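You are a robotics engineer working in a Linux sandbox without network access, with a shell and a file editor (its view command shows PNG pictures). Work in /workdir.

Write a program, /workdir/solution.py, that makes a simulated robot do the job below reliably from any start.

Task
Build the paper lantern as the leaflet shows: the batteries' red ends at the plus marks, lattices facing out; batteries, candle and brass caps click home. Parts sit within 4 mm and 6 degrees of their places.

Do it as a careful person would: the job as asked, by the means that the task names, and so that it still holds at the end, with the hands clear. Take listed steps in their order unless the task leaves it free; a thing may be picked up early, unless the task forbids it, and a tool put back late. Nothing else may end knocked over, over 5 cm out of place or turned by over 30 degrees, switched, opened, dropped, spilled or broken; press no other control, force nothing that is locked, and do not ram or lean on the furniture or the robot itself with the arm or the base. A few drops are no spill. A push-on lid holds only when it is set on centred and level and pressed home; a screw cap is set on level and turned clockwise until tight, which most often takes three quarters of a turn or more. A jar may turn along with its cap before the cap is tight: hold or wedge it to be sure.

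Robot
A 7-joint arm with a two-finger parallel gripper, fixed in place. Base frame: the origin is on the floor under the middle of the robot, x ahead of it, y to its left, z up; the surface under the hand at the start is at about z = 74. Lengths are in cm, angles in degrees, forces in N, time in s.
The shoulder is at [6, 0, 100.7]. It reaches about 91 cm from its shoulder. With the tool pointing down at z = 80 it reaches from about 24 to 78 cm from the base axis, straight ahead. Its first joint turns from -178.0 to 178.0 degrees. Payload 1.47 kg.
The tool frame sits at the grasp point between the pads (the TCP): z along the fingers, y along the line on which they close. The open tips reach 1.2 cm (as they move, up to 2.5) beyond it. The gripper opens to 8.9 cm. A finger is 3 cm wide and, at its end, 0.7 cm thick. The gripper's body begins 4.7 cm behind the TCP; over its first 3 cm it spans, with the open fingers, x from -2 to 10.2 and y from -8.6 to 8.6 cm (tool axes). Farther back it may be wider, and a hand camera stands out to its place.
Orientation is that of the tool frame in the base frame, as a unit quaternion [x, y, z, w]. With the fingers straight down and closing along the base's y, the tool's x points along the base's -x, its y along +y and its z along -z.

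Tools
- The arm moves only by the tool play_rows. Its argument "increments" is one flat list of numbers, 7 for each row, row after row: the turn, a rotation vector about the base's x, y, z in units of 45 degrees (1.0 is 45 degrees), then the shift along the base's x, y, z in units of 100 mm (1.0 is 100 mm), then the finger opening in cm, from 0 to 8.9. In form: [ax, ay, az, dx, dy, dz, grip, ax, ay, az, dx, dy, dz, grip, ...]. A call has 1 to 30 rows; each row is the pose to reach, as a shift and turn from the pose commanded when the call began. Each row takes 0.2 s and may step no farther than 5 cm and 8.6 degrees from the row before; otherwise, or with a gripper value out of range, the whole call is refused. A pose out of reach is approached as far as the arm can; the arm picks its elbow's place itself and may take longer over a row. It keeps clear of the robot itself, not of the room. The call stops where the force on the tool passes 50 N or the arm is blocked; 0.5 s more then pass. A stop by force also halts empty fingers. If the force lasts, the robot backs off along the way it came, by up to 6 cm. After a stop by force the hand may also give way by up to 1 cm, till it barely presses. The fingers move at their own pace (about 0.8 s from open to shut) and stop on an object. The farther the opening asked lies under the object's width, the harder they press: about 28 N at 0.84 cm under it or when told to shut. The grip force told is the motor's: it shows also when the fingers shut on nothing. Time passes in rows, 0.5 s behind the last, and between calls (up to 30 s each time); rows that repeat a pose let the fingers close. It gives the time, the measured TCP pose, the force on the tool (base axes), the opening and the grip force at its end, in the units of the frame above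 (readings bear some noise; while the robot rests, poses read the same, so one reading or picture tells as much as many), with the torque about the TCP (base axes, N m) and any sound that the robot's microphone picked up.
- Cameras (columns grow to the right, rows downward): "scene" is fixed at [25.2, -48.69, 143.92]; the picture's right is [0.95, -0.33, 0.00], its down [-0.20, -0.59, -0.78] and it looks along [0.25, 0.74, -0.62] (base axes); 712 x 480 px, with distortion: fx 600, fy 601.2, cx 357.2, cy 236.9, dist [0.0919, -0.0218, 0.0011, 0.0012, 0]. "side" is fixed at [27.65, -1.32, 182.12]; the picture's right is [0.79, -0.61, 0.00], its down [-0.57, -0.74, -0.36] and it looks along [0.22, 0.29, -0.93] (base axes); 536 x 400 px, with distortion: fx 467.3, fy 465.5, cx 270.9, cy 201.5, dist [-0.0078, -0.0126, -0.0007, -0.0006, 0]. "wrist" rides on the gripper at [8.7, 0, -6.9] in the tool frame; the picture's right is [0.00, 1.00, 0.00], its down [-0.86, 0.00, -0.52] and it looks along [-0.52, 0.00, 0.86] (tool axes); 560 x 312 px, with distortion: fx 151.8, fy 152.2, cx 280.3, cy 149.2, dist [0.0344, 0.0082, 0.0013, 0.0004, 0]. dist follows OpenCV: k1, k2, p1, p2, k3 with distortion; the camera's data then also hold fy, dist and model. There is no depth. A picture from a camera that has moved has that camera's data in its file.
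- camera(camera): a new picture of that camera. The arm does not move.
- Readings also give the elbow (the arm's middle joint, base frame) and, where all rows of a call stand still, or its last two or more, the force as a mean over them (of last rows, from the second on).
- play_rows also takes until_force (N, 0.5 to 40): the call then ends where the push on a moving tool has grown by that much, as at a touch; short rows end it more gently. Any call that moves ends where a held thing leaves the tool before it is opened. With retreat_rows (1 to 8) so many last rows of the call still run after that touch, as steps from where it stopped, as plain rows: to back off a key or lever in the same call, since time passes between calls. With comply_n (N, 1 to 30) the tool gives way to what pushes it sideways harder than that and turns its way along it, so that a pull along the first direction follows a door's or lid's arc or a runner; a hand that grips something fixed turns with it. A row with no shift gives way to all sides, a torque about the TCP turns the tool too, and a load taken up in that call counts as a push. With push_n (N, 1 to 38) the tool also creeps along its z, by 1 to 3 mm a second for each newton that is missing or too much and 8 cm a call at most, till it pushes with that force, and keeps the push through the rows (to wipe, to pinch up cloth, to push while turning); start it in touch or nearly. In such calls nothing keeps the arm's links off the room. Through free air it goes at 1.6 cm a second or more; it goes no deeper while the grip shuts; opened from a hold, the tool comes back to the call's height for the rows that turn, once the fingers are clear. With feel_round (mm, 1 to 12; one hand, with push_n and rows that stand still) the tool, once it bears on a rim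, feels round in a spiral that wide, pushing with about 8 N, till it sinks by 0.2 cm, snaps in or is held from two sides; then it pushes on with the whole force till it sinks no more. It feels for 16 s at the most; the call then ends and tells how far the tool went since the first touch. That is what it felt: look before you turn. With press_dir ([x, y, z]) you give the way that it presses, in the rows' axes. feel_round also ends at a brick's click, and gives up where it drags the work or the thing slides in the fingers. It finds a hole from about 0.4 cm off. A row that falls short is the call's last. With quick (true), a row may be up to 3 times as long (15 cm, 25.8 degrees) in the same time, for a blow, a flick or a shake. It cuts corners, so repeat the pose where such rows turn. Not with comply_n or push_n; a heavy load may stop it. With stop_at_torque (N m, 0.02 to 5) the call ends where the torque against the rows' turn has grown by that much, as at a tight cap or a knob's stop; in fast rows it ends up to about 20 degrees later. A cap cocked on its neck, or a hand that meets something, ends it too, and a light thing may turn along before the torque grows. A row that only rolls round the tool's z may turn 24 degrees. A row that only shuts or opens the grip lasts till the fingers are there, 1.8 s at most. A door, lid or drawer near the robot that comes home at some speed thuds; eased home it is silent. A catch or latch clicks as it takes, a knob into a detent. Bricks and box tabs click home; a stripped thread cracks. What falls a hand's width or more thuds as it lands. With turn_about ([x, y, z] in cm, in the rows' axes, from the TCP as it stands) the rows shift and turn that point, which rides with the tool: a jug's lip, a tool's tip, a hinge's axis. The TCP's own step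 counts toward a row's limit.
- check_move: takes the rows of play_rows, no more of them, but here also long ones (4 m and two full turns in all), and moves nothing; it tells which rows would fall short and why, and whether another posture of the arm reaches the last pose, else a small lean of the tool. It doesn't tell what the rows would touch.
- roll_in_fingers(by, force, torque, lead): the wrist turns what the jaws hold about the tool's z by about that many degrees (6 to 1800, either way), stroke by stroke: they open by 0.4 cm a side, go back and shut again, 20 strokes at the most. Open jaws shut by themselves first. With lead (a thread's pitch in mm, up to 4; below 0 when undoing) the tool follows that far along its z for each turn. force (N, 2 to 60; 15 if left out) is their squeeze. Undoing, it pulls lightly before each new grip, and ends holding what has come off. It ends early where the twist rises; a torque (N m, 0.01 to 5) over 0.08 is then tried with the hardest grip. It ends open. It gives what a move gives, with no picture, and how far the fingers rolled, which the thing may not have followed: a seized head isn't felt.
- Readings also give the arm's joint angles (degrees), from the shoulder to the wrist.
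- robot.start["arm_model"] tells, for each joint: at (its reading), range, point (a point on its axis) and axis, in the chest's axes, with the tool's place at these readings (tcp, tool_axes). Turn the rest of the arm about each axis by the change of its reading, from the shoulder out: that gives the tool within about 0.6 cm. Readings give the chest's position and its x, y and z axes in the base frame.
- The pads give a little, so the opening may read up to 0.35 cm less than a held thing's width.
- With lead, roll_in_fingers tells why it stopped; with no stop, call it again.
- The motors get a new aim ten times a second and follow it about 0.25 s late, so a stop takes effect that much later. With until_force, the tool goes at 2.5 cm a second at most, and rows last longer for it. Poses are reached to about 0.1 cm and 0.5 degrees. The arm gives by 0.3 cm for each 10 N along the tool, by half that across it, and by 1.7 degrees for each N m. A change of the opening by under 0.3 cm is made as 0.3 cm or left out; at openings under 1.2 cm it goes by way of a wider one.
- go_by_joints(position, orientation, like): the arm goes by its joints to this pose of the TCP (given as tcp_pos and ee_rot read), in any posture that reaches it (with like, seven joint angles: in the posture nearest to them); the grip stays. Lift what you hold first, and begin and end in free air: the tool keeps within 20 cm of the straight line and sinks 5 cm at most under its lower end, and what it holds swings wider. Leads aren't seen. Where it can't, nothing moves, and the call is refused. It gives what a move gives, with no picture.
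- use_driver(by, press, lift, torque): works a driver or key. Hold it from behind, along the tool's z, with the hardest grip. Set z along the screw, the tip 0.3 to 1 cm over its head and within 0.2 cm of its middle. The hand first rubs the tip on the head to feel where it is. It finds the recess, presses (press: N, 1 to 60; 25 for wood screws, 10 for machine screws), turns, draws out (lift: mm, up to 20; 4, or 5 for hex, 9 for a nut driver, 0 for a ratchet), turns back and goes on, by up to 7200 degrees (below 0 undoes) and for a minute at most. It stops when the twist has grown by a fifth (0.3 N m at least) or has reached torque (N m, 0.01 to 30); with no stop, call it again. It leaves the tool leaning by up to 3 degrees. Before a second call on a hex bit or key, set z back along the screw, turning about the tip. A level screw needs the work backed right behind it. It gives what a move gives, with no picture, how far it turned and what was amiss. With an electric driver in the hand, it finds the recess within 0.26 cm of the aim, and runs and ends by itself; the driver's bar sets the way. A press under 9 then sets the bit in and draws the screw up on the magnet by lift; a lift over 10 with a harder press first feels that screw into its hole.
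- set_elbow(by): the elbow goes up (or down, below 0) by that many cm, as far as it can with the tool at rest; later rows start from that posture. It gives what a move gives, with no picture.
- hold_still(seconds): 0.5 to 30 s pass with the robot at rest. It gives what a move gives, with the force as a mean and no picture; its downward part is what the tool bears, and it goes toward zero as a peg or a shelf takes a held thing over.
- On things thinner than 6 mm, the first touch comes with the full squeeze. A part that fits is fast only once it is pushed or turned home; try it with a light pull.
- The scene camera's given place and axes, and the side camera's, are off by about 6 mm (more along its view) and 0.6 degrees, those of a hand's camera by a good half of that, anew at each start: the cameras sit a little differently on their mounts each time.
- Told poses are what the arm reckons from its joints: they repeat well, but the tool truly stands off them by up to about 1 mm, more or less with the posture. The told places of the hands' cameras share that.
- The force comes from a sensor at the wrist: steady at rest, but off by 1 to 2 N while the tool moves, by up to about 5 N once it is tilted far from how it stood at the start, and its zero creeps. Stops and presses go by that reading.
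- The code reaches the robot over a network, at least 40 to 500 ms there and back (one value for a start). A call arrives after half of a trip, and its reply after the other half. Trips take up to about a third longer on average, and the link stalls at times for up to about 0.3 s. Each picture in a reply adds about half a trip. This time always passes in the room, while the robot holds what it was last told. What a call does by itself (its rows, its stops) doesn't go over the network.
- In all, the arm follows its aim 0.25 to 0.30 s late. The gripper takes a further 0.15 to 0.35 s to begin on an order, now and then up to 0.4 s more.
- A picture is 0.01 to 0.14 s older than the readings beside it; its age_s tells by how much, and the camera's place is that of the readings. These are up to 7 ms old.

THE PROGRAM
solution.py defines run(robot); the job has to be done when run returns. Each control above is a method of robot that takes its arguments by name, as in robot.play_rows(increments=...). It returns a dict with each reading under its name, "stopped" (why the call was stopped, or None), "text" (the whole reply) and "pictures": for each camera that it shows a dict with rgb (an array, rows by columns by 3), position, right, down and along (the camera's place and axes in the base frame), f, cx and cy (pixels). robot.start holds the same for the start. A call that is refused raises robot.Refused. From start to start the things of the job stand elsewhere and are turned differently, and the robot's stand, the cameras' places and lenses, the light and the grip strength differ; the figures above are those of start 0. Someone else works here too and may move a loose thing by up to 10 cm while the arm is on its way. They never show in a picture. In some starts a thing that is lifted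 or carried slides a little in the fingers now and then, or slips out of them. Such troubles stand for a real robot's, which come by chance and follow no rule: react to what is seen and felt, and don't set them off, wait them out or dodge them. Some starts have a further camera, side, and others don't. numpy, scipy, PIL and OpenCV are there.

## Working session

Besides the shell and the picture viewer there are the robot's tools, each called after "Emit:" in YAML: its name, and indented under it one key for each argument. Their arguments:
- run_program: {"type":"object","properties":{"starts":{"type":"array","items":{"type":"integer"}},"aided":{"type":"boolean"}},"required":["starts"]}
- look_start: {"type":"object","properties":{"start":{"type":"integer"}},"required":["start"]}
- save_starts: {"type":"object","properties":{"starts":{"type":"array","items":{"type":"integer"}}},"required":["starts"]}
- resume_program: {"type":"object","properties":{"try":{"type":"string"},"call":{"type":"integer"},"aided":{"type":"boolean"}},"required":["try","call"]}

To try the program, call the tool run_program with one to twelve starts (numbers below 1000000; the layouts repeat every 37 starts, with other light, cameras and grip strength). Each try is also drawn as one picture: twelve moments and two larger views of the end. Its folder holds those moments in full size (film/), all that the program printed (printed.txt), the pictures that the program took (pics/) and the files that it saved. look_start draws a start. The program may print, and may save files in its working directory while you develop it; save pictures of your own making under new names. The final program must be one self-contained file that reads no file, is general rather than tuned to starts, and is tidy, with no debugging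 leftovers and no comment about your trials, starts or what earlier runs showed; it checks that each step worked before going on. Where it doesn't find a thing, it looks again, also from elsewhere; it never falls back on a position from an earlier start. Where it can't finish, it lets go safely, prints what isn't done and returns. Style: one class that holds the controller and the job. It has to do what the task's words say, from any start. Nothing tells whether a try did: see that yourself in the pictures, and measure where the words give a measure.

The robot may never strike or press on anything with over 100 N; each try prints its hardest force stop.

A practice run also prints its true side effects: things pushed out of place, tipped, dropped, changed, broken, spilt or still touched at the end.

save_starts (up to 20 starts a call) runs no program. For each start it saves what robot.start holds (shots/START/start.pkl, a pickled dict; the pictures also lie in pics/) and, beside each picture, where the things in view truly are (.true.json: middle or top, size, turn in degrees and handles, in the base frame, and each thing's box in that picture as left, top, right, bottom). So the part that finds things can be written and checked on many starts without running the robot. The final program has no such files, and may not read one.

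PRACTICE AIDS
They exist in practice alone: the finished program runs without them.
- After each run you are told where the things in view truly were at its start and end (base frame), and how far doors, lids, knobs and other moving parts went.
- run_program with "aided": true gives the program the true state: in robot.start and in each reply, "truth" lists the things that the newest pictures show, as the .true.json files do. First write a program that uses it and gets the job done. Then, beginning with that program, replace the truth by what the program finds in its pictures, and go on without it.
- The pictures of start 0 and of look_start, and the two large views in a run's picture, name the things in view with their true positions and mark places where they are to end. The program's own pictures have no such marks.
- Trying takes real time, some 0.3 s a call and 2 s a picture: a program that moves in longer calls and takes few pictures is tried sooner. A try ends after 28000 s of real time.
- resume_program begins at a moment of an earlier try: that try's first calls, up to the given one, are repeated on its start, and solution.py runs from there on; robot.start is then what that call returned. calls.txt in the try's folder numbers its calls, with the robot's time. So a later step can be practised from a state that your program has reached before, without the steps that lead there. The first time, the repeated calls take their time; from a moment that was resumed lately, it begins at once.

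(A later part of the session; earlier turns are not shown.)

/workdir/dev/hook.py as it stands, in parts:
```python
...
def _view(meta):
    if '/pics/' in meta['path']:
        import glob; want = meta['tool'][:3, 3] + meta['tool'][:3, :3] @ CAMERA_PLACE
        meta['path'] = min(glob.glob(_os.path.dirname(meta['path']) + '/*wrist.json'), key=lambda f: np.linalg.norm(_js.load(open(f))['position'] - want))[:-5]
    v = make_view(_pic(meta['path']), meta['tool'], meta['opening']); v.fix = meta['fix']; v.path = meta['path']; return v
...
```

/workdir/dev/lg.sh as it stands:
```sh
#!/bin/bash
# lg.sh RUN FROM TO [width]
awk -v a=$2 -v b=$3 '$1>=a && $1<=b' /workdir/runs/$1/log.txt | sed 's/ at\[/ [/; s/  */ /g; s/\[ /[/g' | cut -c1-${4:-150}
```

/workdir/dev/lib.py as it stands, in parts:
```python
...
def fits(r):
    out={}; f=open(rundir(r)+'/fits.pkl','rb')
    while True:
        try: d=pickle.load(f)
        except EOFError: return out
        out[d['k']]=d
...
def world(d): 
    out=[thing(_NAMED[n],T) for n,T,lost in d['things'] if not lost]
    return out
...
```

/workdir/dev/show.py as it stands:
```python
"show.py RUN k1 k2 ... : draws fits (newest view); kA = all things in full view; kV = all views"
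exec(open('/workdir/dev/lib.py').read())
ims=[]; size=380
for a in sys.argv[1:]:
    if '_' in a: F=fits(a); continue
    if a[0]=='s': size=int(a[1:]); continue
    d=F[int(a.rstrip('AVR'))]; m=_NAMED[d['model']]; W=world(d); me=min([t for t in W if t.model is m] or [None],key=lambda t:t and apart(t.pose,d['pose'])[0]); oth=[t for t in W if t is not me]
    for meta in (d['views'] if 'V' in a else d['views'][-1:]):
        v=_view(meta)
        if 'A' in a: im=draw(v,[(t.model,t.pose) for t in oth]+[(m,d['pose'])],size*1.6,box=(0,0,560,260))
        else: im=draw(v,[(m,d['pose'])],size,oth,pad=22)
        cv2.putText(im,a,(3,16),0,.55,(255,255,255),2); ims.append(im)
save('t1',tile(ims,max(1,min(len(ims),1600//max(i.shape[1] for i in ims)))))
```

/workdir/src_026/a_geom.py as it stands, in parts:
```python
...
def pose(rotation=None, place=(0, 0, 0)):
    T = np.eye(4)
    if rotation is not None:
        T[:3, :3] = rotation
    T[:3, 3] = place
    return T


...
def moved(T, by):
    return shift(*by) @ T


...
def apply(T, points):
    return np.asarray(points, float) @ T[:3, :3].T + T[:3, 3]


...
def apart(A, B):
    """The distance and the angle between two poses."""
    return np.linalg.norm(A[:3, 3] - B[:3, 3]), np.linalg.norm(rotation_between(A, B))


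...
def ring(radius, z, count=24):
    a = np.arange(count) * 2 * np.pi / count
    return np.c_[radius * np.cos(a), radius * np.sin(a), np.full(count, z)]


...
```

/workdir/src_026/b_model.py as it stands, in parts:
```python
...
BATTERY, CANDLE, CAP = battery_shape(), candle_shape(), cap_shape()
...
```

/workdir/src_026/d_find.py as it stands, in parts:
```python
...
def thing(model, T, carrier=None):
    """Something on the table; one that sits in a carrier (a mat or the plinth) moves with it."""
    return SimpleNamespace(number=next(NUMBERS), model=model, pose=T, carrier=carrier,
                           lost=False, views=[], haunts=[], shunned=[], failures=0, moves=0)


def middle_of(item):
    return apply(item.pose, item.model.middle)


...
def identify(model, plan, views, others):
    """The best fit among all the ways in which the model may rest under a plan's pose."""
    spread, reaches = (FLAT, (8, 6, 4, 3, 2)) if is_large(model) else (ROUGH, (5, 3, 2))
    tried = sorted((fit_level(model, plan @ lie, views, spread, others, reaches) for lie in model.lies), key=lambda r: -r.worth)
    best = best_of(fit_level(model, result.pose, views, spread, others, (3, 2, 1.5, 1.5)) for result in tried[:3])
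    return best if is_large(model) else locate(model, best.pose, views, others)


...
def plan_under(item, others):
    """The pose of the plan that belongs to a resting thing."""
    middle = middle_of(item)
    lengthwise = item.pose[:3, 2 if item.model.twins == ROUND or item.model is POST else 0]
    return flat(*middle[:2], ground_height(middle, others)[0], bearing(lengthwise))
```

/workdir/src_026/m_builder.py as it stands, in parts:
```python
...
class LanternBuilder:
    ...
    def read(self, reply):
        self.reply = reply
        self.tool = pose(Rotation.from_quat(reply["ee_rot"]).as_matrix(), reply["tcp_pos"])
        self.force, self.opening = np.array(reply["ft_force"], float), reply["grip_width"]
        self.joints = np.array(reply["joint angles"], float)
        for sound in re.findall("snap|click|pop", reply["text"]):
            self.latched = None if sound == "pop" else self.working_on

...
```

```bash
cd /workdir && dev/lg.sh 026_start33 545 1252 200 | grep -v -E "probe|lowered|corner|---|plinth #" | cut -c1-175 | head -60; dev/lg.sh 026_start33 600 655 200 | grep probe | head -20; grep -n "50 N\|passed" runs/026_start33/calls.log | cut -c1-300
```

```text
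548 1026s swayed 0.6 0.43 [-0.6 0.1 0.3] [0.01, -0.12, -0.02]
552 1031s check #164 rail s0.72 c1.00 n362 [37.27 49.68 89.42] err[-0.03 -0.02 0.02] yaw-0 t180 0.14 [-0.06 0.05 0.02] [0.72 0.63 0.65 0.7 0.56 0.64]
556 1037s locate #165 cap s0.46 c1.00 n157 [0.46 53.92 75.13] new 0.44 alone 0.47 0.4 up -0.04 [-0.19 0.01 0.43]
556 1037s plan cap None cost 2.4 open 2.3 gap 0.47 tilt 15/0 [-2.03 -0.72 1.8 -15.3 89.05 15.3 ]
558 1046s locate #166 cap s0.42 c1.00 n235 [0.47 53.91 75.13] new 0.33 alone 0.44 6.9 up -0.04 [0.01 -0.01 0. ]
563 1054s hold #167 cap s0.44 c1.00 n94 [0.48 53.86 78.79] [-0.03 -0. 0.15] | alt 0.48 n97 [-0.03 -0.07 9.04] 1.71
565 1060s hold #168 cap s0.48 c1.00 n94 [43.98 24. 77.72] [0. 0. -0.33] | alt 0.49 n94 [-0. 0.01 -0.86] 1.71
574 1072s locate #169 cap s0.49 c1.00 n152 [44.06 23.69 74.82] new 0.71 alone 0.73 0.1 up -0.00 [0.06 -0.31 -0. ]
574 1072s plan cap None cost 7.4 open 3.4 gap 0.45 tilt 8/58 [-1.87 -0.66 2.07 -124.69 -21.36 -109.35]
576 1075s locate #170 cap s0.60 c1.00 n216 [44.07 23.7 74.82] new 0.81 alone 0.84 0.3 up -0.00 [0.01 0.01 0. ]
581 1082s hold #171 cap s0.55 c0.99 n43 [44.08 23.73 78.55] [0.03 0. -0.12] | alt 0.84 n43 [0.04 0.01 -17.91] 1.56
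581 1082s slid #172 cap s0.84 c0.99 n43 [44.08 23.73 78.48] [0.04 0.01 -17.91]
583 1087s hold #173 cap s0.90 c1.00 n43 [52.22 13.54 79.03] [0. -0. 0.09] | alt 0.91 n43 [0.01 -0.01 0.36] 1.56
592 1101s locate #174 cap s0.52 c1.00 n128 [52.44 13.15 76.02] new 0.47 alone 0.57 1.4 up 1.00 [0.44 -0.85 0.32]
592 1101s plan cap ('brass caps', 3) cost 1.0 open 3.4 gap 0.20 tilt 2/0 [0. 0. 2.7 142.8 -109.58 0. ]
594 1103s locate #175 cap s0.45 c1.00 n194 [52.45 13.15 76.02] new 0.32 alone 0.58 3.9 up 1.00 [0. 0.01 0. ]
599 1111s hold #176 cap s0.25 c0.99 n83 [52.4 13.12 79.65] [-0.04 -0.01 -0. ] | alt 0.43 n84 [-0.05 -0.19 -0.04] 1.8
599 1111s slid #177 cap s0.43 c0.86 n84 [52.38 13.12 79.83] [-0.05 -0.19 -0.04]
601 1114s hold #178 cap s0.34 c0.80 n84 [35.88 36.27 95.17] [-0. -0. 0.01] | alt 0.35 n80 [0.02 0.5 -0.04] 1.8
653 1168s MISHAP a cap did not go into its seat
653 1168s replan ('brass caps', 1) cost 0.2 tilt 0 [42.9 51.76 92.56]
654 1170s resync 0.15 0.2
656 1171s hold #180 cap s0.35 c0.90 n84 [42.98 51.8 95.23] [0.02 0. 0.05] | alt 0.37 n80 [0.02 0.45 0.16] 1.8
708 1228s MISHAP a cap did not go into its seat
708 1228s replan ('brass caps', 2) cost 0.1 tilt 0 [31.68 47.46 92.56]
709 1230s resync 0.16 0.1
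711 1230s hold #182 cap s0.50 c0.80 n84 [31.64 47.49 95.1 ] [-0.02 -0.01 0.06] | alt 0.53 n84 [0.01 -0.05 0.17] 1.8
763 1286s MISHAP a cap did not go into its seat
763 1286s replan ('brass caps', 0) cost 0.2 tilt 0 [47.2 40.52 92.55]
764 1288s resync 0.2 0.1
766 1289s hold #184 cap s0.36 c0.94 n84 [47.24 40.66 95.13] [-0. -0. -0.01] | alt 0.41 n82 [0.01 0.03 -7.98] 1.8
818 1344s MISHAP a cap did not go into its seat
818 1344s replan ('brass caps', 0) cost 0.3 tilt 0 [47.09 40.51 92.55]
819 1347s resync 0.17 0.3
821 1348s hold #186 cap s0.40 c0.96 n84 [47.07 40.55 95.14] [0. -0. 0.01] | alt 0.41 n84 [0. -0. -0.01] 1.8
873 1403s MISHAP a cap did not go into its seat
873 1403s replan ('brass caps', 2) cost 0.3 tilt 0 [31.69 47.57 92.55]
874 1405s resync 0.15 0.3
876 1406s hold #188 cap s0.41 c0.93 n84 [31.64 47.63 95.13] [-0.01 -0. 0.03] | alt 0.41 n84 [0.01 -0.03 0.09] 1.8
928 1461s MISHAP a cap did not go into its seat
928 1461s replan ('brass caps', 1) cost 0.3 tilt 0 [42.97 51.76 92.54]
930 1464s hold #190 cap s0.36 c0.97 n84 [43.04 51.78 95.2 ] [-0. -0. 0.03] | alt 0.37 n84 [0.01 -0.01 0.13] 1.8
982 1521s MISHAP a cap did not go into its seat
982 1521s replan ('brass caps', 3) cost 0.4 tilt 0 [36. 36.24 92.54]
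983 1525s resync 0.14 0.2
985 1526s hold #192 cap s0.37 c0.99 n84 [35.91 36.28 95.11] [-0.01 -0. 0.02] | alt 0.37 n84 [0. -0.02 0.09] 1.8
1037 1581s MISHAP a cap did not go into its seat
1037 1581s replan ('brass caps', 3) cost 0.4 tilt 0 [35.89 36.33 92.54]
1038 1585s resync 0.17 0.2
1040 1585s hold #194 cap s0.42 c0.99 n84 [35.94 36.39 95.1 ] [-0. -0. 0.03] | alt 0.43 n84 [0. -0. 0.13] 1.8
1092 1640s MISHAP a cap did not go into its seat
1092 1640s replan ('brass caps', 1) cost 0.4 tilt 0 [42.95 51.75 92.54]
1093 1644s resync 0.14 0.3
1102 1656s locate #196 cap s0.85 c1.00 n133 [52.37 13.12 75.62] new 0.88 alone 0.88 0.1 up -0.00 [-0.11 0.04 -0.57]
1102 1656s plan cap None cost 7.6 open 3.4 gap 0.45 tilt 8/58 [1.9 0.58 2.07 14.37 -96.72 12.6 ]
1104 1660s locate #197 cap s0.80 c1.00 n197 [52.38 13.14 75.62] new 0.75 alone 0.86 0.4 up -0.00 [0.01 0.02 -0.01]
1109 1667s hold #198 cap s0.75 c1.00 n43 [52.36 13.12 79.3 ] [0.08 0. -0.27] | alt 0.86 n43 [0.04 0.02 -8.35] 1.56
1112 1674s hold #199 cap s0.84 c1.00 n43 [51.99 14.01 79. ] [-0. -0.01 -0.28] | alt 0.92 n43 [-0. -0.02 -8.01] 1.56
1121 1688s locate #200 cap s0.86 c1.00 n127 [52.11 13.66 75.82] new 0.86 alone 0.90 0.1 up 1.00 [0.11 -0.34 0.12]
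1121 1688s plan cap ('brass caps', 1) cost 1.2 open 3.4 gap 0.20 tilt 1/0 [0. 0. 2.7 127.28 127.28 0. ]
603 1117s probe [0 0] 1.22 [-0.07 -0.21 0.27] [0.01 0.01 0.17] [-0.7 0.3 1. ]
606 1120s probe [0.15 0. ] 1.19 [-0.07 -0.21 0.27] [-0. -0.06 0.14] [-0.8 0. 1.2]
609 1123s probe [0.08 0.13] 1.19 [-0.07 -0.21 0.27] [0. -0.05 0.14] [-0.6 0.3 1.1]
612 1126s probe [-0.07 0.13] 1.23 [-0.07 -0.21 0.27] [-0.03 -0.05 0.18] [-0.7 0.3 1.1]
615 1129s probe [-0.15 0. ] 1.21 [-0.07 -0.21 0.27] [-0.01 -0.04 0.16] [-0.5 0.2 1. ]
618 1132s probe [-0.08 -0.13] 1.2 [-0.07 -0.21 0.27] [0.01 -0.05 0.15] [-0.7 0.5 1.1]
621 1136s probe [0.08 -0.13] 1.2 [-0.07 -0.21 0.27] [0.01 0. 0.15] [-0.8 0.3 1.1]
624 1138s probe [0.3 0. ] 1.19 [-0.07 -0.21 0.27] [0.03 -0.01 0.14] [-0.9 0.4 0.9]
627 1142s probe [0.24 0.18] 1.22 [-0.07 -0.21 0.27] [0.01 -0.04 0.17] [-0.7 0.1 1.1]
630 1145s probe [0.09 0.29] 1.22 [-0.07 -0.21 0.27] [0.01 0.01 0.17] [-0.9 0.3 1. ]
633 1148s probe [-0.09 0.29] 1.22 [-0.07 -0.21 0.27] [0.05 -0.04 0.17] [-0.8 0.2 1. ]
636 1151s probe [-0.24 0.18] 1.21 [-0.07 -0.21 0.27] [0.02 -0.02 0.16] [-0.6 0.3 1.2]
639 1154s probe [-0.3 0. ] 1.22 [-0.07 -0.21 0.27] [-0.01 -0.02 0.17] [-0.8 0.1 1.2]
642 1157s probe [-0.24 -0.18] 1.17 [-0.07 -0.21 0.27] [-0. -0.05 0.12] [-0.7 0.3 0.9]
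645 1160s probe [-0.09 -0.29] 1.19 [-0.07 -0.21 0.27] [-0. -0.05 0.14] [-0.6 0.1 1.2]
648 1163s probe [0.09 -0.29] 1.2 [-0.07 -0.21 0.27] [0.01 -0.03 0.15] [-0.6 0.3 0.8]
651 1166s probe [0.24 -0.18] 1.21 [-0.07 -0.21 0.27] [-0.01 -0.05 0.16] [-0.9 0.4 1.2]
150:150 None camera  {'camera': 'wrist'} None F None T None w None None [] 
1171:1171 1762.7 play_rows 2r g0.0  [36.24, 36.6, 94.24] F [-0.7, -0.4, 2.5] T [0.01, -0.06, 0.02] w 0.0 21.4 [28, 2, 22, 119, -1, 58, 30] heard: snap | stops so far: 1, the hardest at 50 N | stopped in row 2: the force on the tool passed its limit at 50 N (the readings are from after the stop); the
1172:1172 1763.9 play_rows 3r g0.0  [35.94, 36.26, 97.13] F [-0.3, 0.1, 0.6] T [0.01, -0.04, 0.0] w 0.0 22.0 [28, 0, 22, 116, 0, 64, 30] stops so far: 1, the hardest at 50 N
1173:1173 1768.4 play_rows 19r g0.0  [3.5, 67.08, 83.58] F [-0.4, 0.1, 0.8] T [0.01, -0.07, 0.01] w 0.0 21.6 [75, 52, 28, 68, -24, 66, 58] stops so far: 1, the hardest at 50 N
1174:1174 1769.2 play_rows 1r g0.0  [3.54, 67.15, 83.63] F [-0.4, 0.2, 0.4] T [0.0, -0.06, 0.01] w 0.0 22.0 [76, 52, 28, 66, -24, 68, 58] stops so far: 1, the hardest at 50 N
1176:1176 1771.9 play_rows 10r g0.0  [-0.31, 64.12, 82.29] F [-0.3, -0.1, 0.6] T [0.04, -0.06, 0.01] w 0.0 22.1 [68, 50, 40, 78, -34, 64, 8] stops so far: 1, the hardest at 50 N
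1178:1178 1774.2 play_rows 3r g2.3  [5.38, 68.9, 80.56] F [-0.5, 0.2, 0.8] T [0.0, -0.06, 0.01] w 2.28 0.1 [72, 60, 35, 59, -32, 69, 13] stops so far: 1, the hardest at 50 N
1180:1180 1775.5 play_rows 1r g2.3  [5.36, 68.89, 80.55] F [-0.4, 0.1, 0.6] T [0.02, -0.06, 0.01] w 2.28 0.0 [72, 60, 35, 59, -32, 69, 13] stops so far: 1, the hardest at 50 N
1181:1181 1778.5 play_rows 12r g2.3 {'until_force': 5} [5.42, 68.89, 77.56] F [-0.6, 0.3, 0.8] T [-0.01, -0.08, 0.02] w 2.28 0.1 [72, 63, 34, 60, -33, 66, 13] stops so far: 1, the hardest at 50 N
1182:1182 1780.3 play_rows 2r g0.7  [5.42, 68.9, 77.57] F [-0.4, 0.1, 0.8] T [0.01, -0.07, 0.0] w 1.65 21.2 [72, 63, 34, 60, -33, 66, 13] mean force: [-0.49, 0.18, 0.82] | stops so far: 1, the hardest at 50 N
1183:1183 1781.9 play_rows 5r g0.7  [5.33, 68.95, 81.27] F [-0.3, -0.1, 0.5] T [0.04, -0.04, 0.02] w 1.65 21.8 [73, 60, 34, 59, -32, 70, 12] stops so far: 1, the hardest at 50 N
1185:1185 1785.1 play_rows 12r g0.7  [31.76, 47.6, 97.0] F [-0.4, 0.7, 0.1] T [-0.05, -0.06, 0.02] w 1.65 21.6 [27, 17, 39, 99, -12, 68, 4] stops so far: 1, the hardest at 50 N
1187:1187 1787.1 play_rows 6r g0.7 {'until_force': 5} [31.63, 47.52, 94.32] F [-0.3, 0.2, 0.4] T [0.01, -0.04, 0.01] w 1.65 21.7 [27, 18, 39, 102, -13, 64, 4] stops so far: 1, the hardest at 50 N
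1188:1188 1789.9 play_rows 11r g0.7 {'until_force': 4.0} [31.66, 47.52, 93.28] F [-0.2, 0.3, 0.5] T [-0.01, -0.04, 0.02] w 1.65 22.2 [28, 19, 39, 103, -13, 63, 5] stops so far: 1, the hardest at 50 N
1189:1189 1792.1 play_rows 8r g0.7 {'until_force': 4} [31.66, 47.59, 92.95] F [-0.4, 0.1, 1.2] T [0.01, -0.09, 0.01] w 1.65 21.2 [28, 19, 38, 103, -14, 62, 5] stops so far: 1, the hardest at 50 N | stopped in row 8: the force on the tool changed by as much as was asked; the commanded pose now lies o
1190:1190 1793.5 play_rows 2r g2.3  [31.55, 47.6, 92.91] F [-0.4, 0.1, 0.6] T [0.02, -0.06, 0.01] w 2.37 0.2 [28, 19, 38, 103, -14, 62, 5] mean force: [-0.39, -0.01, 0.8] | stops so far: 1, the hardest at 50 N
1191:1191 1795.3 play_rows 6r g2.3  [31.57, 47.5, 99.95] F [-0.2, 0.2, 0.7] T [0.0, -0.01, 0.01] w 2.37 0.0 [28, 16, 39, 96, -11, 73, 3] stops so far: 1, the hardest at 50 N
1193:1193 1797.7 play_rows 8r g0.0  [31.75, 47.53, 97.2] F [-0.3, 0.0, 0.9] T [0.03, -0.03, 0.01] w 0.0 22.7 [32, 16, 33, 99, -9, 68, 47] stops so far: 1, the hardest at 50 N
1194:1194 1798.5 play_rows 1r g0.0  [31.71, 47.47, 95.43] F [-0.6, 0.1, 0.8] T [0.01, -0.08, 0.01] w 0.0 23.0 [32, 16, 33, 101, -10, 65, 47] stops so far: 1, the hardest at 50 N
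1195:1195 1801.3 play_rows 10r g0.0 {'until_force': 5} [31.79, 47.52, 94.34] F [-0.3, 0.1, 1.0] T [0.0, -0.04, 0.01] w 0.0 22.7 [32, 17, 33, 102, -10, 64, 48] stops so far: 1, the hardest at 50 N | stopped in row 10: the force on the tool changed by as much as was asked; the commanded pose now lies 
1196:1196 1802.3 play_rows 2r g0.0  [31.8, 47.6, 94.32] F [-0.7, -0.3, 5.5] T [0.01, -0.04, 0.0] w 0.0 21.9 [32, 17, 33, 102, -10, 63, 48] stops so far: 1, the hardest at 50 N
1197:1197 1803.3 play_rows 2r g0.0  [31.8, 47.68, 94.32] F [-0.7, -0.3, 9.5] T [-0.02, 0.0, -0.01] w 0.0 22.4 [32, 17, 33, 102, -10, 63, 48] stops so far: 1, the hardest at 50 N
1198:1198 1804.4 play_rows 2r g0.0  [31.8, 47.75, 94.3] F [-0.5, -0.6, 13.2] T [0.02, 0.02, 0.0] w 0.0 22.0 [32, 17, 33, 103, -10, 63, 48] stops so far: 1, the hardest at 50 N
1199:1199 1805.4 play_rows 2r g0.0  [31.84, 47.8, 94.29] F [-0.9, -0.7, 17.1] T [0.01, 0.0, 0.0] w 0.0 22.2 [32, 17, 33, 103, -10, 62, 48] stops so far: 1, the hardest at 50 N
1200:1200 1806.4 play_rows 2r g0.0  [31.84, 47.86, 94.2] F [-1.1, -1.2, 20.4] T [0.0, 0.01, 0.0] w 0.0 22.0 [33, 17, 33, 103, -10, 62, 48] heard: snap | stops so far: 1, the hardest at 50 N
1201:1201 1808.2 play_rows 6r g0.0  [31.76, 47.53, 97.3] F [-0.5, 0.3, 0.6] T [-0.02, -0.06, -0.01] w 0.0 23.1 [32, 16, 33, 99, -9, 68, 47] stops so far: 1, the hardest at 50 N
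1202:1202 1811.2 play_rows 11r g0.0  [8.5, 67.61, 81.49] F [-0.3, 0.4, 0.7] T [-0.02, -0.04, 0.02] w 0.0 22.1 [71, 55, 29, 66, -25, 66, 71] stops so far: 1, the hardest at 50 N
1204:1204 1813.5 play_rows 8r g0.0  [0.07, 72.48, 80.43] F [-0.5, 0.3, 0.7] T [-0.04, -0.06, -0.02] w 0.0 23.2 [77, 57, 31, 68, -40, 50, 42] stops so far: 1, the hardest at 50 N
1206:1206 1816.6 play_rows 8r g3.4  [8.07, 74.77, 79.98] F [-0.3, 0.3, 0.6] T [-0.04, -0.06, 0.01] w 3.39 0.1 [64, 67, 45, 59, -40, 54, -16] stops so far: 1, the hardest at 50 N
1208:1208 1817.9 play_rows 1r g3.4  [8.06, 74.84, 79.85] F [-0.2, 0.7, 0.8] T [-0.09, -0.03, 0.01] w 3.39 0.0 [65, 68, 44, 56, -40, 55, -17] stops so far: 1, the hardest at 50 N
1209:1209 1820.7 play_rows 11r g3.4 {'until_force': 5} [7.77, 75.5, 76.86] F [-0.3, 0.3, 0.9] T [-0.04, -0.07, 0.0] w 3.39 0.1 [67, 72, 43, 52, -40, 54, -17] stops so far: 1, the hardest at 50 N
1210:1210 1822.1 play_rows 2r g0.7  [7.76, 75.51, 76.87] F [-0.3, 0.5, 0.9] T [-0.06, -0.09, 0.0] w 1.68 22.0 [67, 72, 43, 52, -40, 54, -17] mean force: [-0.34, 0.4, 0.89] | stops so far: 1, the hardest at 50 N
1211:1211 1823.7 play_rows 5r g0.7  [7.68, 75.52, 80.57] F [-0.5, 0.5, 0.5] T [-0.04, -0.08, -0.01] w 1.68 22.1 [67, 69, 44, 52, -39, 58, -18] stops so far: 1, the hardest at 50 N
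1213:1213 1829.0 play_rows 21r g0.7  [47.93, 41.02, 96.9] F [-0.4, 0.6, 0.3] T [-0.06, -0.05, -0.01] w 1.68 22.2 [12, 21, 38, 96, -17, 61, 20] stops so far: 1, the hardest at 50 N
1215:1215 1831.0 play_rows 6r g0.7 {'until_force': 5} [47.6, 41.03, 94.24] F [-0.4, 0.5, 0.4] T [-0.04, -0.06, 0.01] w 1.68 22.2 [12, 22, 38, 100, -18, 57, 20] stops so far: 1, the hardest at 50 N
1216:1216 1833.0 play_rows 11r g0.7 {'until_force': 4.0} [47.64, 41.1, 94.07] F [-0.4, 0.2, 1.1] T [-0.02, -0.02, 0.0] w 1.68 22.4 [12, 22, 38, 100, -18, 56, 20] stops so far: 1, the hardest at 50 N | stopped in row 7: the force on the tool changed by as much as was asked; the commanded pose now lie
1217:1217 1833.8 play_rows 1r g0.7  [47.63, 41.1, 94.26] F [-0.3, 0.3, 0.4] T [-0.03, -0.05, 0.01] w 1.68 21.7 [12, 22, 38, 100, -18, 57, 20] stops so far: 1, the hardest at 50 N
1218:1218 1834.6 play_rows 1r g0.7 {'until_force': 5} [47.72, 40.95, 94.24] F [-0.7, 0.5, 0.2] T [-0.05, -0.1, 0.0] w 1.68 22.4 [12, 22, 38, 100, -18, 57, 20] stops so far: 1, the hardest at 50 N
1219:1219 1837.3 play_rows 11r g0.7 {'until_force': 4.0} [47.77, 40.92, 93.18] F [-0.2, 0.4, 0.5] T [0.0, -0.07, 0.01] w 1.68 21.6 [12, 22, 37, 101, -18, 55, 21] stops so far: 1, the hardest at 50 N
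1220:1220 1839.4 play_rows 8r g0.7 {'until_force': 4} [47.77, 40.99, 93.02] F [0.2, 0.2, 2.6] T [-0.02, -0.04, 0.0] w 1.68 21.7 [13, 22, 37, 101, -18, 55, 21] stops so far: 1, the hardest at 50 N | stopped in row 7: the force on the tool changed by as much as was asked; the commanded pose now lies o
1221:1221 1840.8 play_rows 2r g2.3  [47.68, 40.92, 92.93] F [-0.3, 0.4, 0.6] T [-0.03, -0.05, 0.0] w 2.4 0.1 [12, 22, 37, 101, -18, 55, 21] mean force: [-0.3, 0.46, 1.33] | stops so far: 1, the hardest at 50 N
1222:1222 1842.6 play_rows 6r g2.3  [47.71, 40.9, 99.95] F [-0.2, 0.4, 0.5] T [-0.02, -0.02, 0.01] w 2.4 0.1 [12, 19, 38, 94, -15, 65, 18] stops so far: 1, the hardest at 50 N
1224:1224 1844.2 play_rows 4r g0.0  [47.16, 40.52, 97.1] F [-0.2, 0.2, 0.6] T [0.02, -0.04, 0.01] w 0.0 22.9 [17, 25, 35, 88, -15, 72, 33] stops so far: 1, the hardest at 50 N
1225:1225 1845.0 play_rows 1r g0.0  [47.12, 40.44, 97.24] F [-0.5, 0.3, 0.8] T [-0.01, -0.08, 0.01] w 0.0 22.5 [16, 24, 35, 89, -14, 71, 33] stops so far: 1, the hardest at 50 N
1226:1226 1845.8 play_rows 1r g0.0  [47.11, 40.46, 95.55] F [-0.6, 0.1, 0.7] T [0.02, -0.1, 0.01] w 0.0 22.9 [16, 24, 35, 92, -15, 68, 33] stops so far: 1, the hardest at 50 N
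1227:1227 1848.3 play_rows 10r g0.0 {'until_force': 5} [47.12, 40.5, 94.33] F [-0.7, 0.0, 4.0] T [-0.03, -0.09, 0.01] w 0.0 21.7 [16, 25, 34, 93, -15, 66, 34] stops so far: 1, the hardest at 50 N
1228:1228 1849.3 play_rows 2r g0.0  [47.14, 40.55, 94.32] F [-0.6, 0.0, 7.8] T [-0.06, -0.07, 0.02] w 0.0 22.2 [16, 25, 34, 93, -15, 66, 34] stops so far: 1, the hardest at 50 N
1229:1229 1850.3 play_rows 2r g0.0  [47.21, 40.59, 94.28] F [-0.7, -0.4, 11.4] T [-0.08, -0.05, 0.01] w 0.0 22.1 [16, 25, 34, 93, -15, 66, 34] stops so far: 1, the hardest at 50 N
1230:1230 1851.3 play_rows 2r g0.0  [47.25, 40.6, 94.21] F [-1.2, -0.6, 14.9] T [-0.05, -0.09, 0.01] w 0.0 22.0 [16, 25, 34, 93, -16, 66, 34] heard: snap | stops so far: 1, the hardest at 50 N
1231:1231 1853.1 play_rows 6r g0.0  [47.06, 40.43, 97.3] F [-0.2, 0.5, 0.2] T [-0.04, -0.03, 0.02] w 0.0 22.9 [17, 24, 35, 90, -14, 71, 33] stops so far: 1, the hardest at 50 N
1232:1232 1856.6 play_rows 14r g0.0  [17.34, 47.9, 87.93] F [-0.2, 0.5, 0.6] T [-0.03, -0.03, 0.02] w 0.0 22.8 [32, 15, 47, 119, -14, 51, 56] stops so far: 1, the hardest at 50 N
1234:1234 1859.3 play_rows 10r g0.0  [10.46, 46.52, 86.26] F [-0.4, 0.4, 0.5] T [-0.02, -0.06, 0.01] w 0.0 22.7 [27, 14, 59, 126, -16, 47, 6] stops so far: 1, the hardest at 50 N
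1236:1236 1862.4 go_by_joints  {'position': [10.503633763344657, 46.51687571703086, 86.22332736073739], 'like': [84.47001850640446, 14.0, 0.0, 126.2, 0.0, 47.3, -6.0559403234698435], 'orientation': [0.7038538255962334, 0.7103448403371049, 4.349607675048366e-17, 4.309861672920233e-17]} [10.53, 46.51,
1237:1237 1863.8 play_rows 4r g3.6  [18.62, 48.63, 83.09] F [-0.4, 0.6, 0.5] T [-0.04, -0.06, 0.02] w 3.6 0.1 [82, 17, -7, 120, 3, 44, -2] stops so far: 1, the hardest at 50 N
1239:1239 1865.2 play_rows 1r g3.6  [18.57, 48.63, 83.1] F [-0.3, 0.4, 0.6] T [-0.02, -0.05, 0.01] w 3.6 0.1 [82, 17, -7, 120, 3, 44, -2] stops so far: 1, the hardest at 50 N
1240:1240 1868.2 play_rows 12r g3.6 {'until_force': 5} [18.59, 48.66, 79.84] F [-0.4, 0.5, 0.5] T [-0.04, -0.05, 0.02] w 3.6 0.0 [81, 21, -6, 121, 3, 39, -2] stops so far: 1, the hardest at 50 N
1241:1241 1869.8 play_rows 2r g0.9  [18.6, 48.66, 79.83] F [0.0, 0.4, 0.7] T [-0.06, 0.02, 0.03] w 1.77 23.8 [81, 21, -6, 121, 3, 39, -2] mean force: [-0.23, 0.43, 0.53] | stops so far: 1, the hardest at 50 N
1242:1242 1871.4 play_rows 5r g0.9  [18.62, 48.61, 83.47] F [-0.2, 0.5, -0.8] T [-0.03, -0.04, 0.02] w 1.77 23.6 [81, 16, -6, 120, 2, 44, -1] stops so far: 1, the hardest at 50 N
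1244:1244 1875.3 play_rows 14r g0.9  [39.37, 44.02, 98.04] F [-0.4, 0.6, -0.6] T [-0.05, -0.07, 0.03] w 1.77 23.8 [68, 16, -18, 95, 5, 69, -1] stops so far: 1, the hardest at 50 N
1246:1246 1877.4 play_rows 6r g0.9 {'until_force': 5} [39.45, 44.03, 95.35] F [-0.2, 0.2, -0.6] T [0.01, -0.03, 0.03] w 1.77 24.0 [68, 17, -17, 99, 6, 65, -2] stops so far: 1, the hardest at 50 N
1247:1247 1880.0 play_rows 10r g0.9 {'until_force': 4.0} [39.46, 44.02, 94.47] F [-0.4, 0.3, -0.3] T [-0.02, -0.05, 0.02] w 1.77 23.3 [68, 17, -17, 100, 6, 64, -2] stops so far: 1, the hardest at 50 N
1248:1248 1881.4 play_rows 4r g0.9 {'until_force': 4} [39.51, 44.07, 94.42] F [-0.3, 0.3, 1.0] T [-0.06, 0.03, 0.03] w 1.77 23.0 [68, 17, -17, 100, 6, 63, -2] stops so far: 1, the hardest at 50 N | stopped in row 4: the force on the tool changed by as much as was asked; the commanded pose now lies o
1249:1249 1882.8 play_rows 2r g2.5  [39.44, 44.02, 94.42] F [-0.3, 0.5, 0.5] T [-0.03, -0.05, 0.02] w 2.43 0.1 [68, 17, -17, 100, 6, 63, -2] mean force: [-0.31, 0.44, 0.62] | stops so far: 1, the hardest at 50 N
1250:1250 1884.6 play_rows 6r g2.5  [39.39, 43.99, 101.46] F [-0.7, 0.5, 0.7] T [-0.03, -0.1, 0.02] w 2.43 0.0 [67, 15, -16, 91, 4, 74, -1] stops so far: 1, the hardest at 50 N
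1252:1252 1886.2 play_rows 4r g2.5  [39.46, 44.0, 110.0] F [-0.4, 0.6, 0.5] T [-0.05, -0.05, 0.02] w 2.43 0.0 [65, 16, -16, 75, 4, 89, 0] stops so far: 1, the hardest at 50 N
```

```bash
cd /workdir && cat > /tmp/a.py <<'EOF'
exec(open('/workdir/dev/lib.py').read())
import time
F=fits('026_start33')
for k in (165,169,174):
    d=F[k]; vs=[_view(v) for v in d['views']]; W=world(d); it=min([t for t in W if t.model is CAP],key=lambda t:apart(t.pose,d['pose'])[0]); oth=[t for t in W if t is not it]
    print(k,'was',middle_of(it),it.pose[:3,2],'got',apply(d['pose'],CAP.middle),d['pose'][:3,2])
    it2=thing(CAP,d['pose']); t0=time.time()
    r=identify(CAP,plan_under(it2,oth),vs,oth); print('  again',round(r.score,2),middle_of(r),r.pose[:3,2],round(time.time()-t0,1))
    for by in ring(.6,0,4):
        r=identify(CAP,moved(plan_under(it2,oth),by),vs,oth); print('  ',by[:2],round(r.score,2),middle_of(r),r.pose[:3,2])
EOF
python /tmp/a.py; python dev/show.py s300 026_start33 165V 169V 174V
```

```text
165 was [ 0.65 53.91 74.7 ] [ 0.79 -0.61 -0.08] got [ 0.46 53.92 75.13] [-0.45 -0.89 -0.04]
  again 0.57 [ 0.43 53.78 74.9 ] [ 0. -0.  1.] 0.2
   [0.6 0. ] 0.44 [ 0.55 53.66 74.82] [ 0.89 -0.46 -0.  ]
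   [0.  0.6] 0.4 [ 0.58 54.14 75.08] [0.46 0.85 0.26]
   [-0.6  0. ] 0.41 [ 0.43 53.74 74.89] [-0.9   0.43 -0.07]
   [-0.  -0.6] 0.43 [ 0.54 53.67 74.82] [ 0.9  -0.43 -0.  ]
169 was [44.   24.   74.82] [ 0.87 -0.5  -0.  ] got [44.06 23.69 74.82] [ 0.92  0.39 -0.  ]
  again 0.72 [43.85 23.59 74.91] [-0. -0.  1.] 0.2
   [0.6 0. ] 0.44 [43.98 23.55 74.1 ] [-0.93  0.36  0.04]
   [0.  0.6] 0.5 [43.83 23.69 74.54] [-0.57  0.82  0.07]
   [-0.6  0. ] 0.5 [43.94 23.62 75.12] [-0.92 -0.4  -0.04]
   [-0.  -0.6] 0.46 [43.97 23.47 74.56] [ 0.45 -0.89  0.09]
174 was [52.  14.  75.7] [-0.  0.  1.] got [52.44 13.15 76.02] [-0.01  0.03  1.  ]
  again 0.8 [52.39 12.99 75.61] [ 0.52 -0.85 -0.  ] 0.2
   [0.6 0. ] 0.54 [52.45 13.15 76.01] [-0.    0.08  1.  ]
   [0.  0.6] 0.4 [52.14 13.27 75.62] [ 0.57  0.82 -0.  ]
   [-0.6  0. ] 0.65 [52.43 13.13 76.03] [0.02 0.24 0.97]
   [-0.  -0.6] 0.54 [52.43 13.13 76.  ] [-0.02  0.09  1.  ]
```

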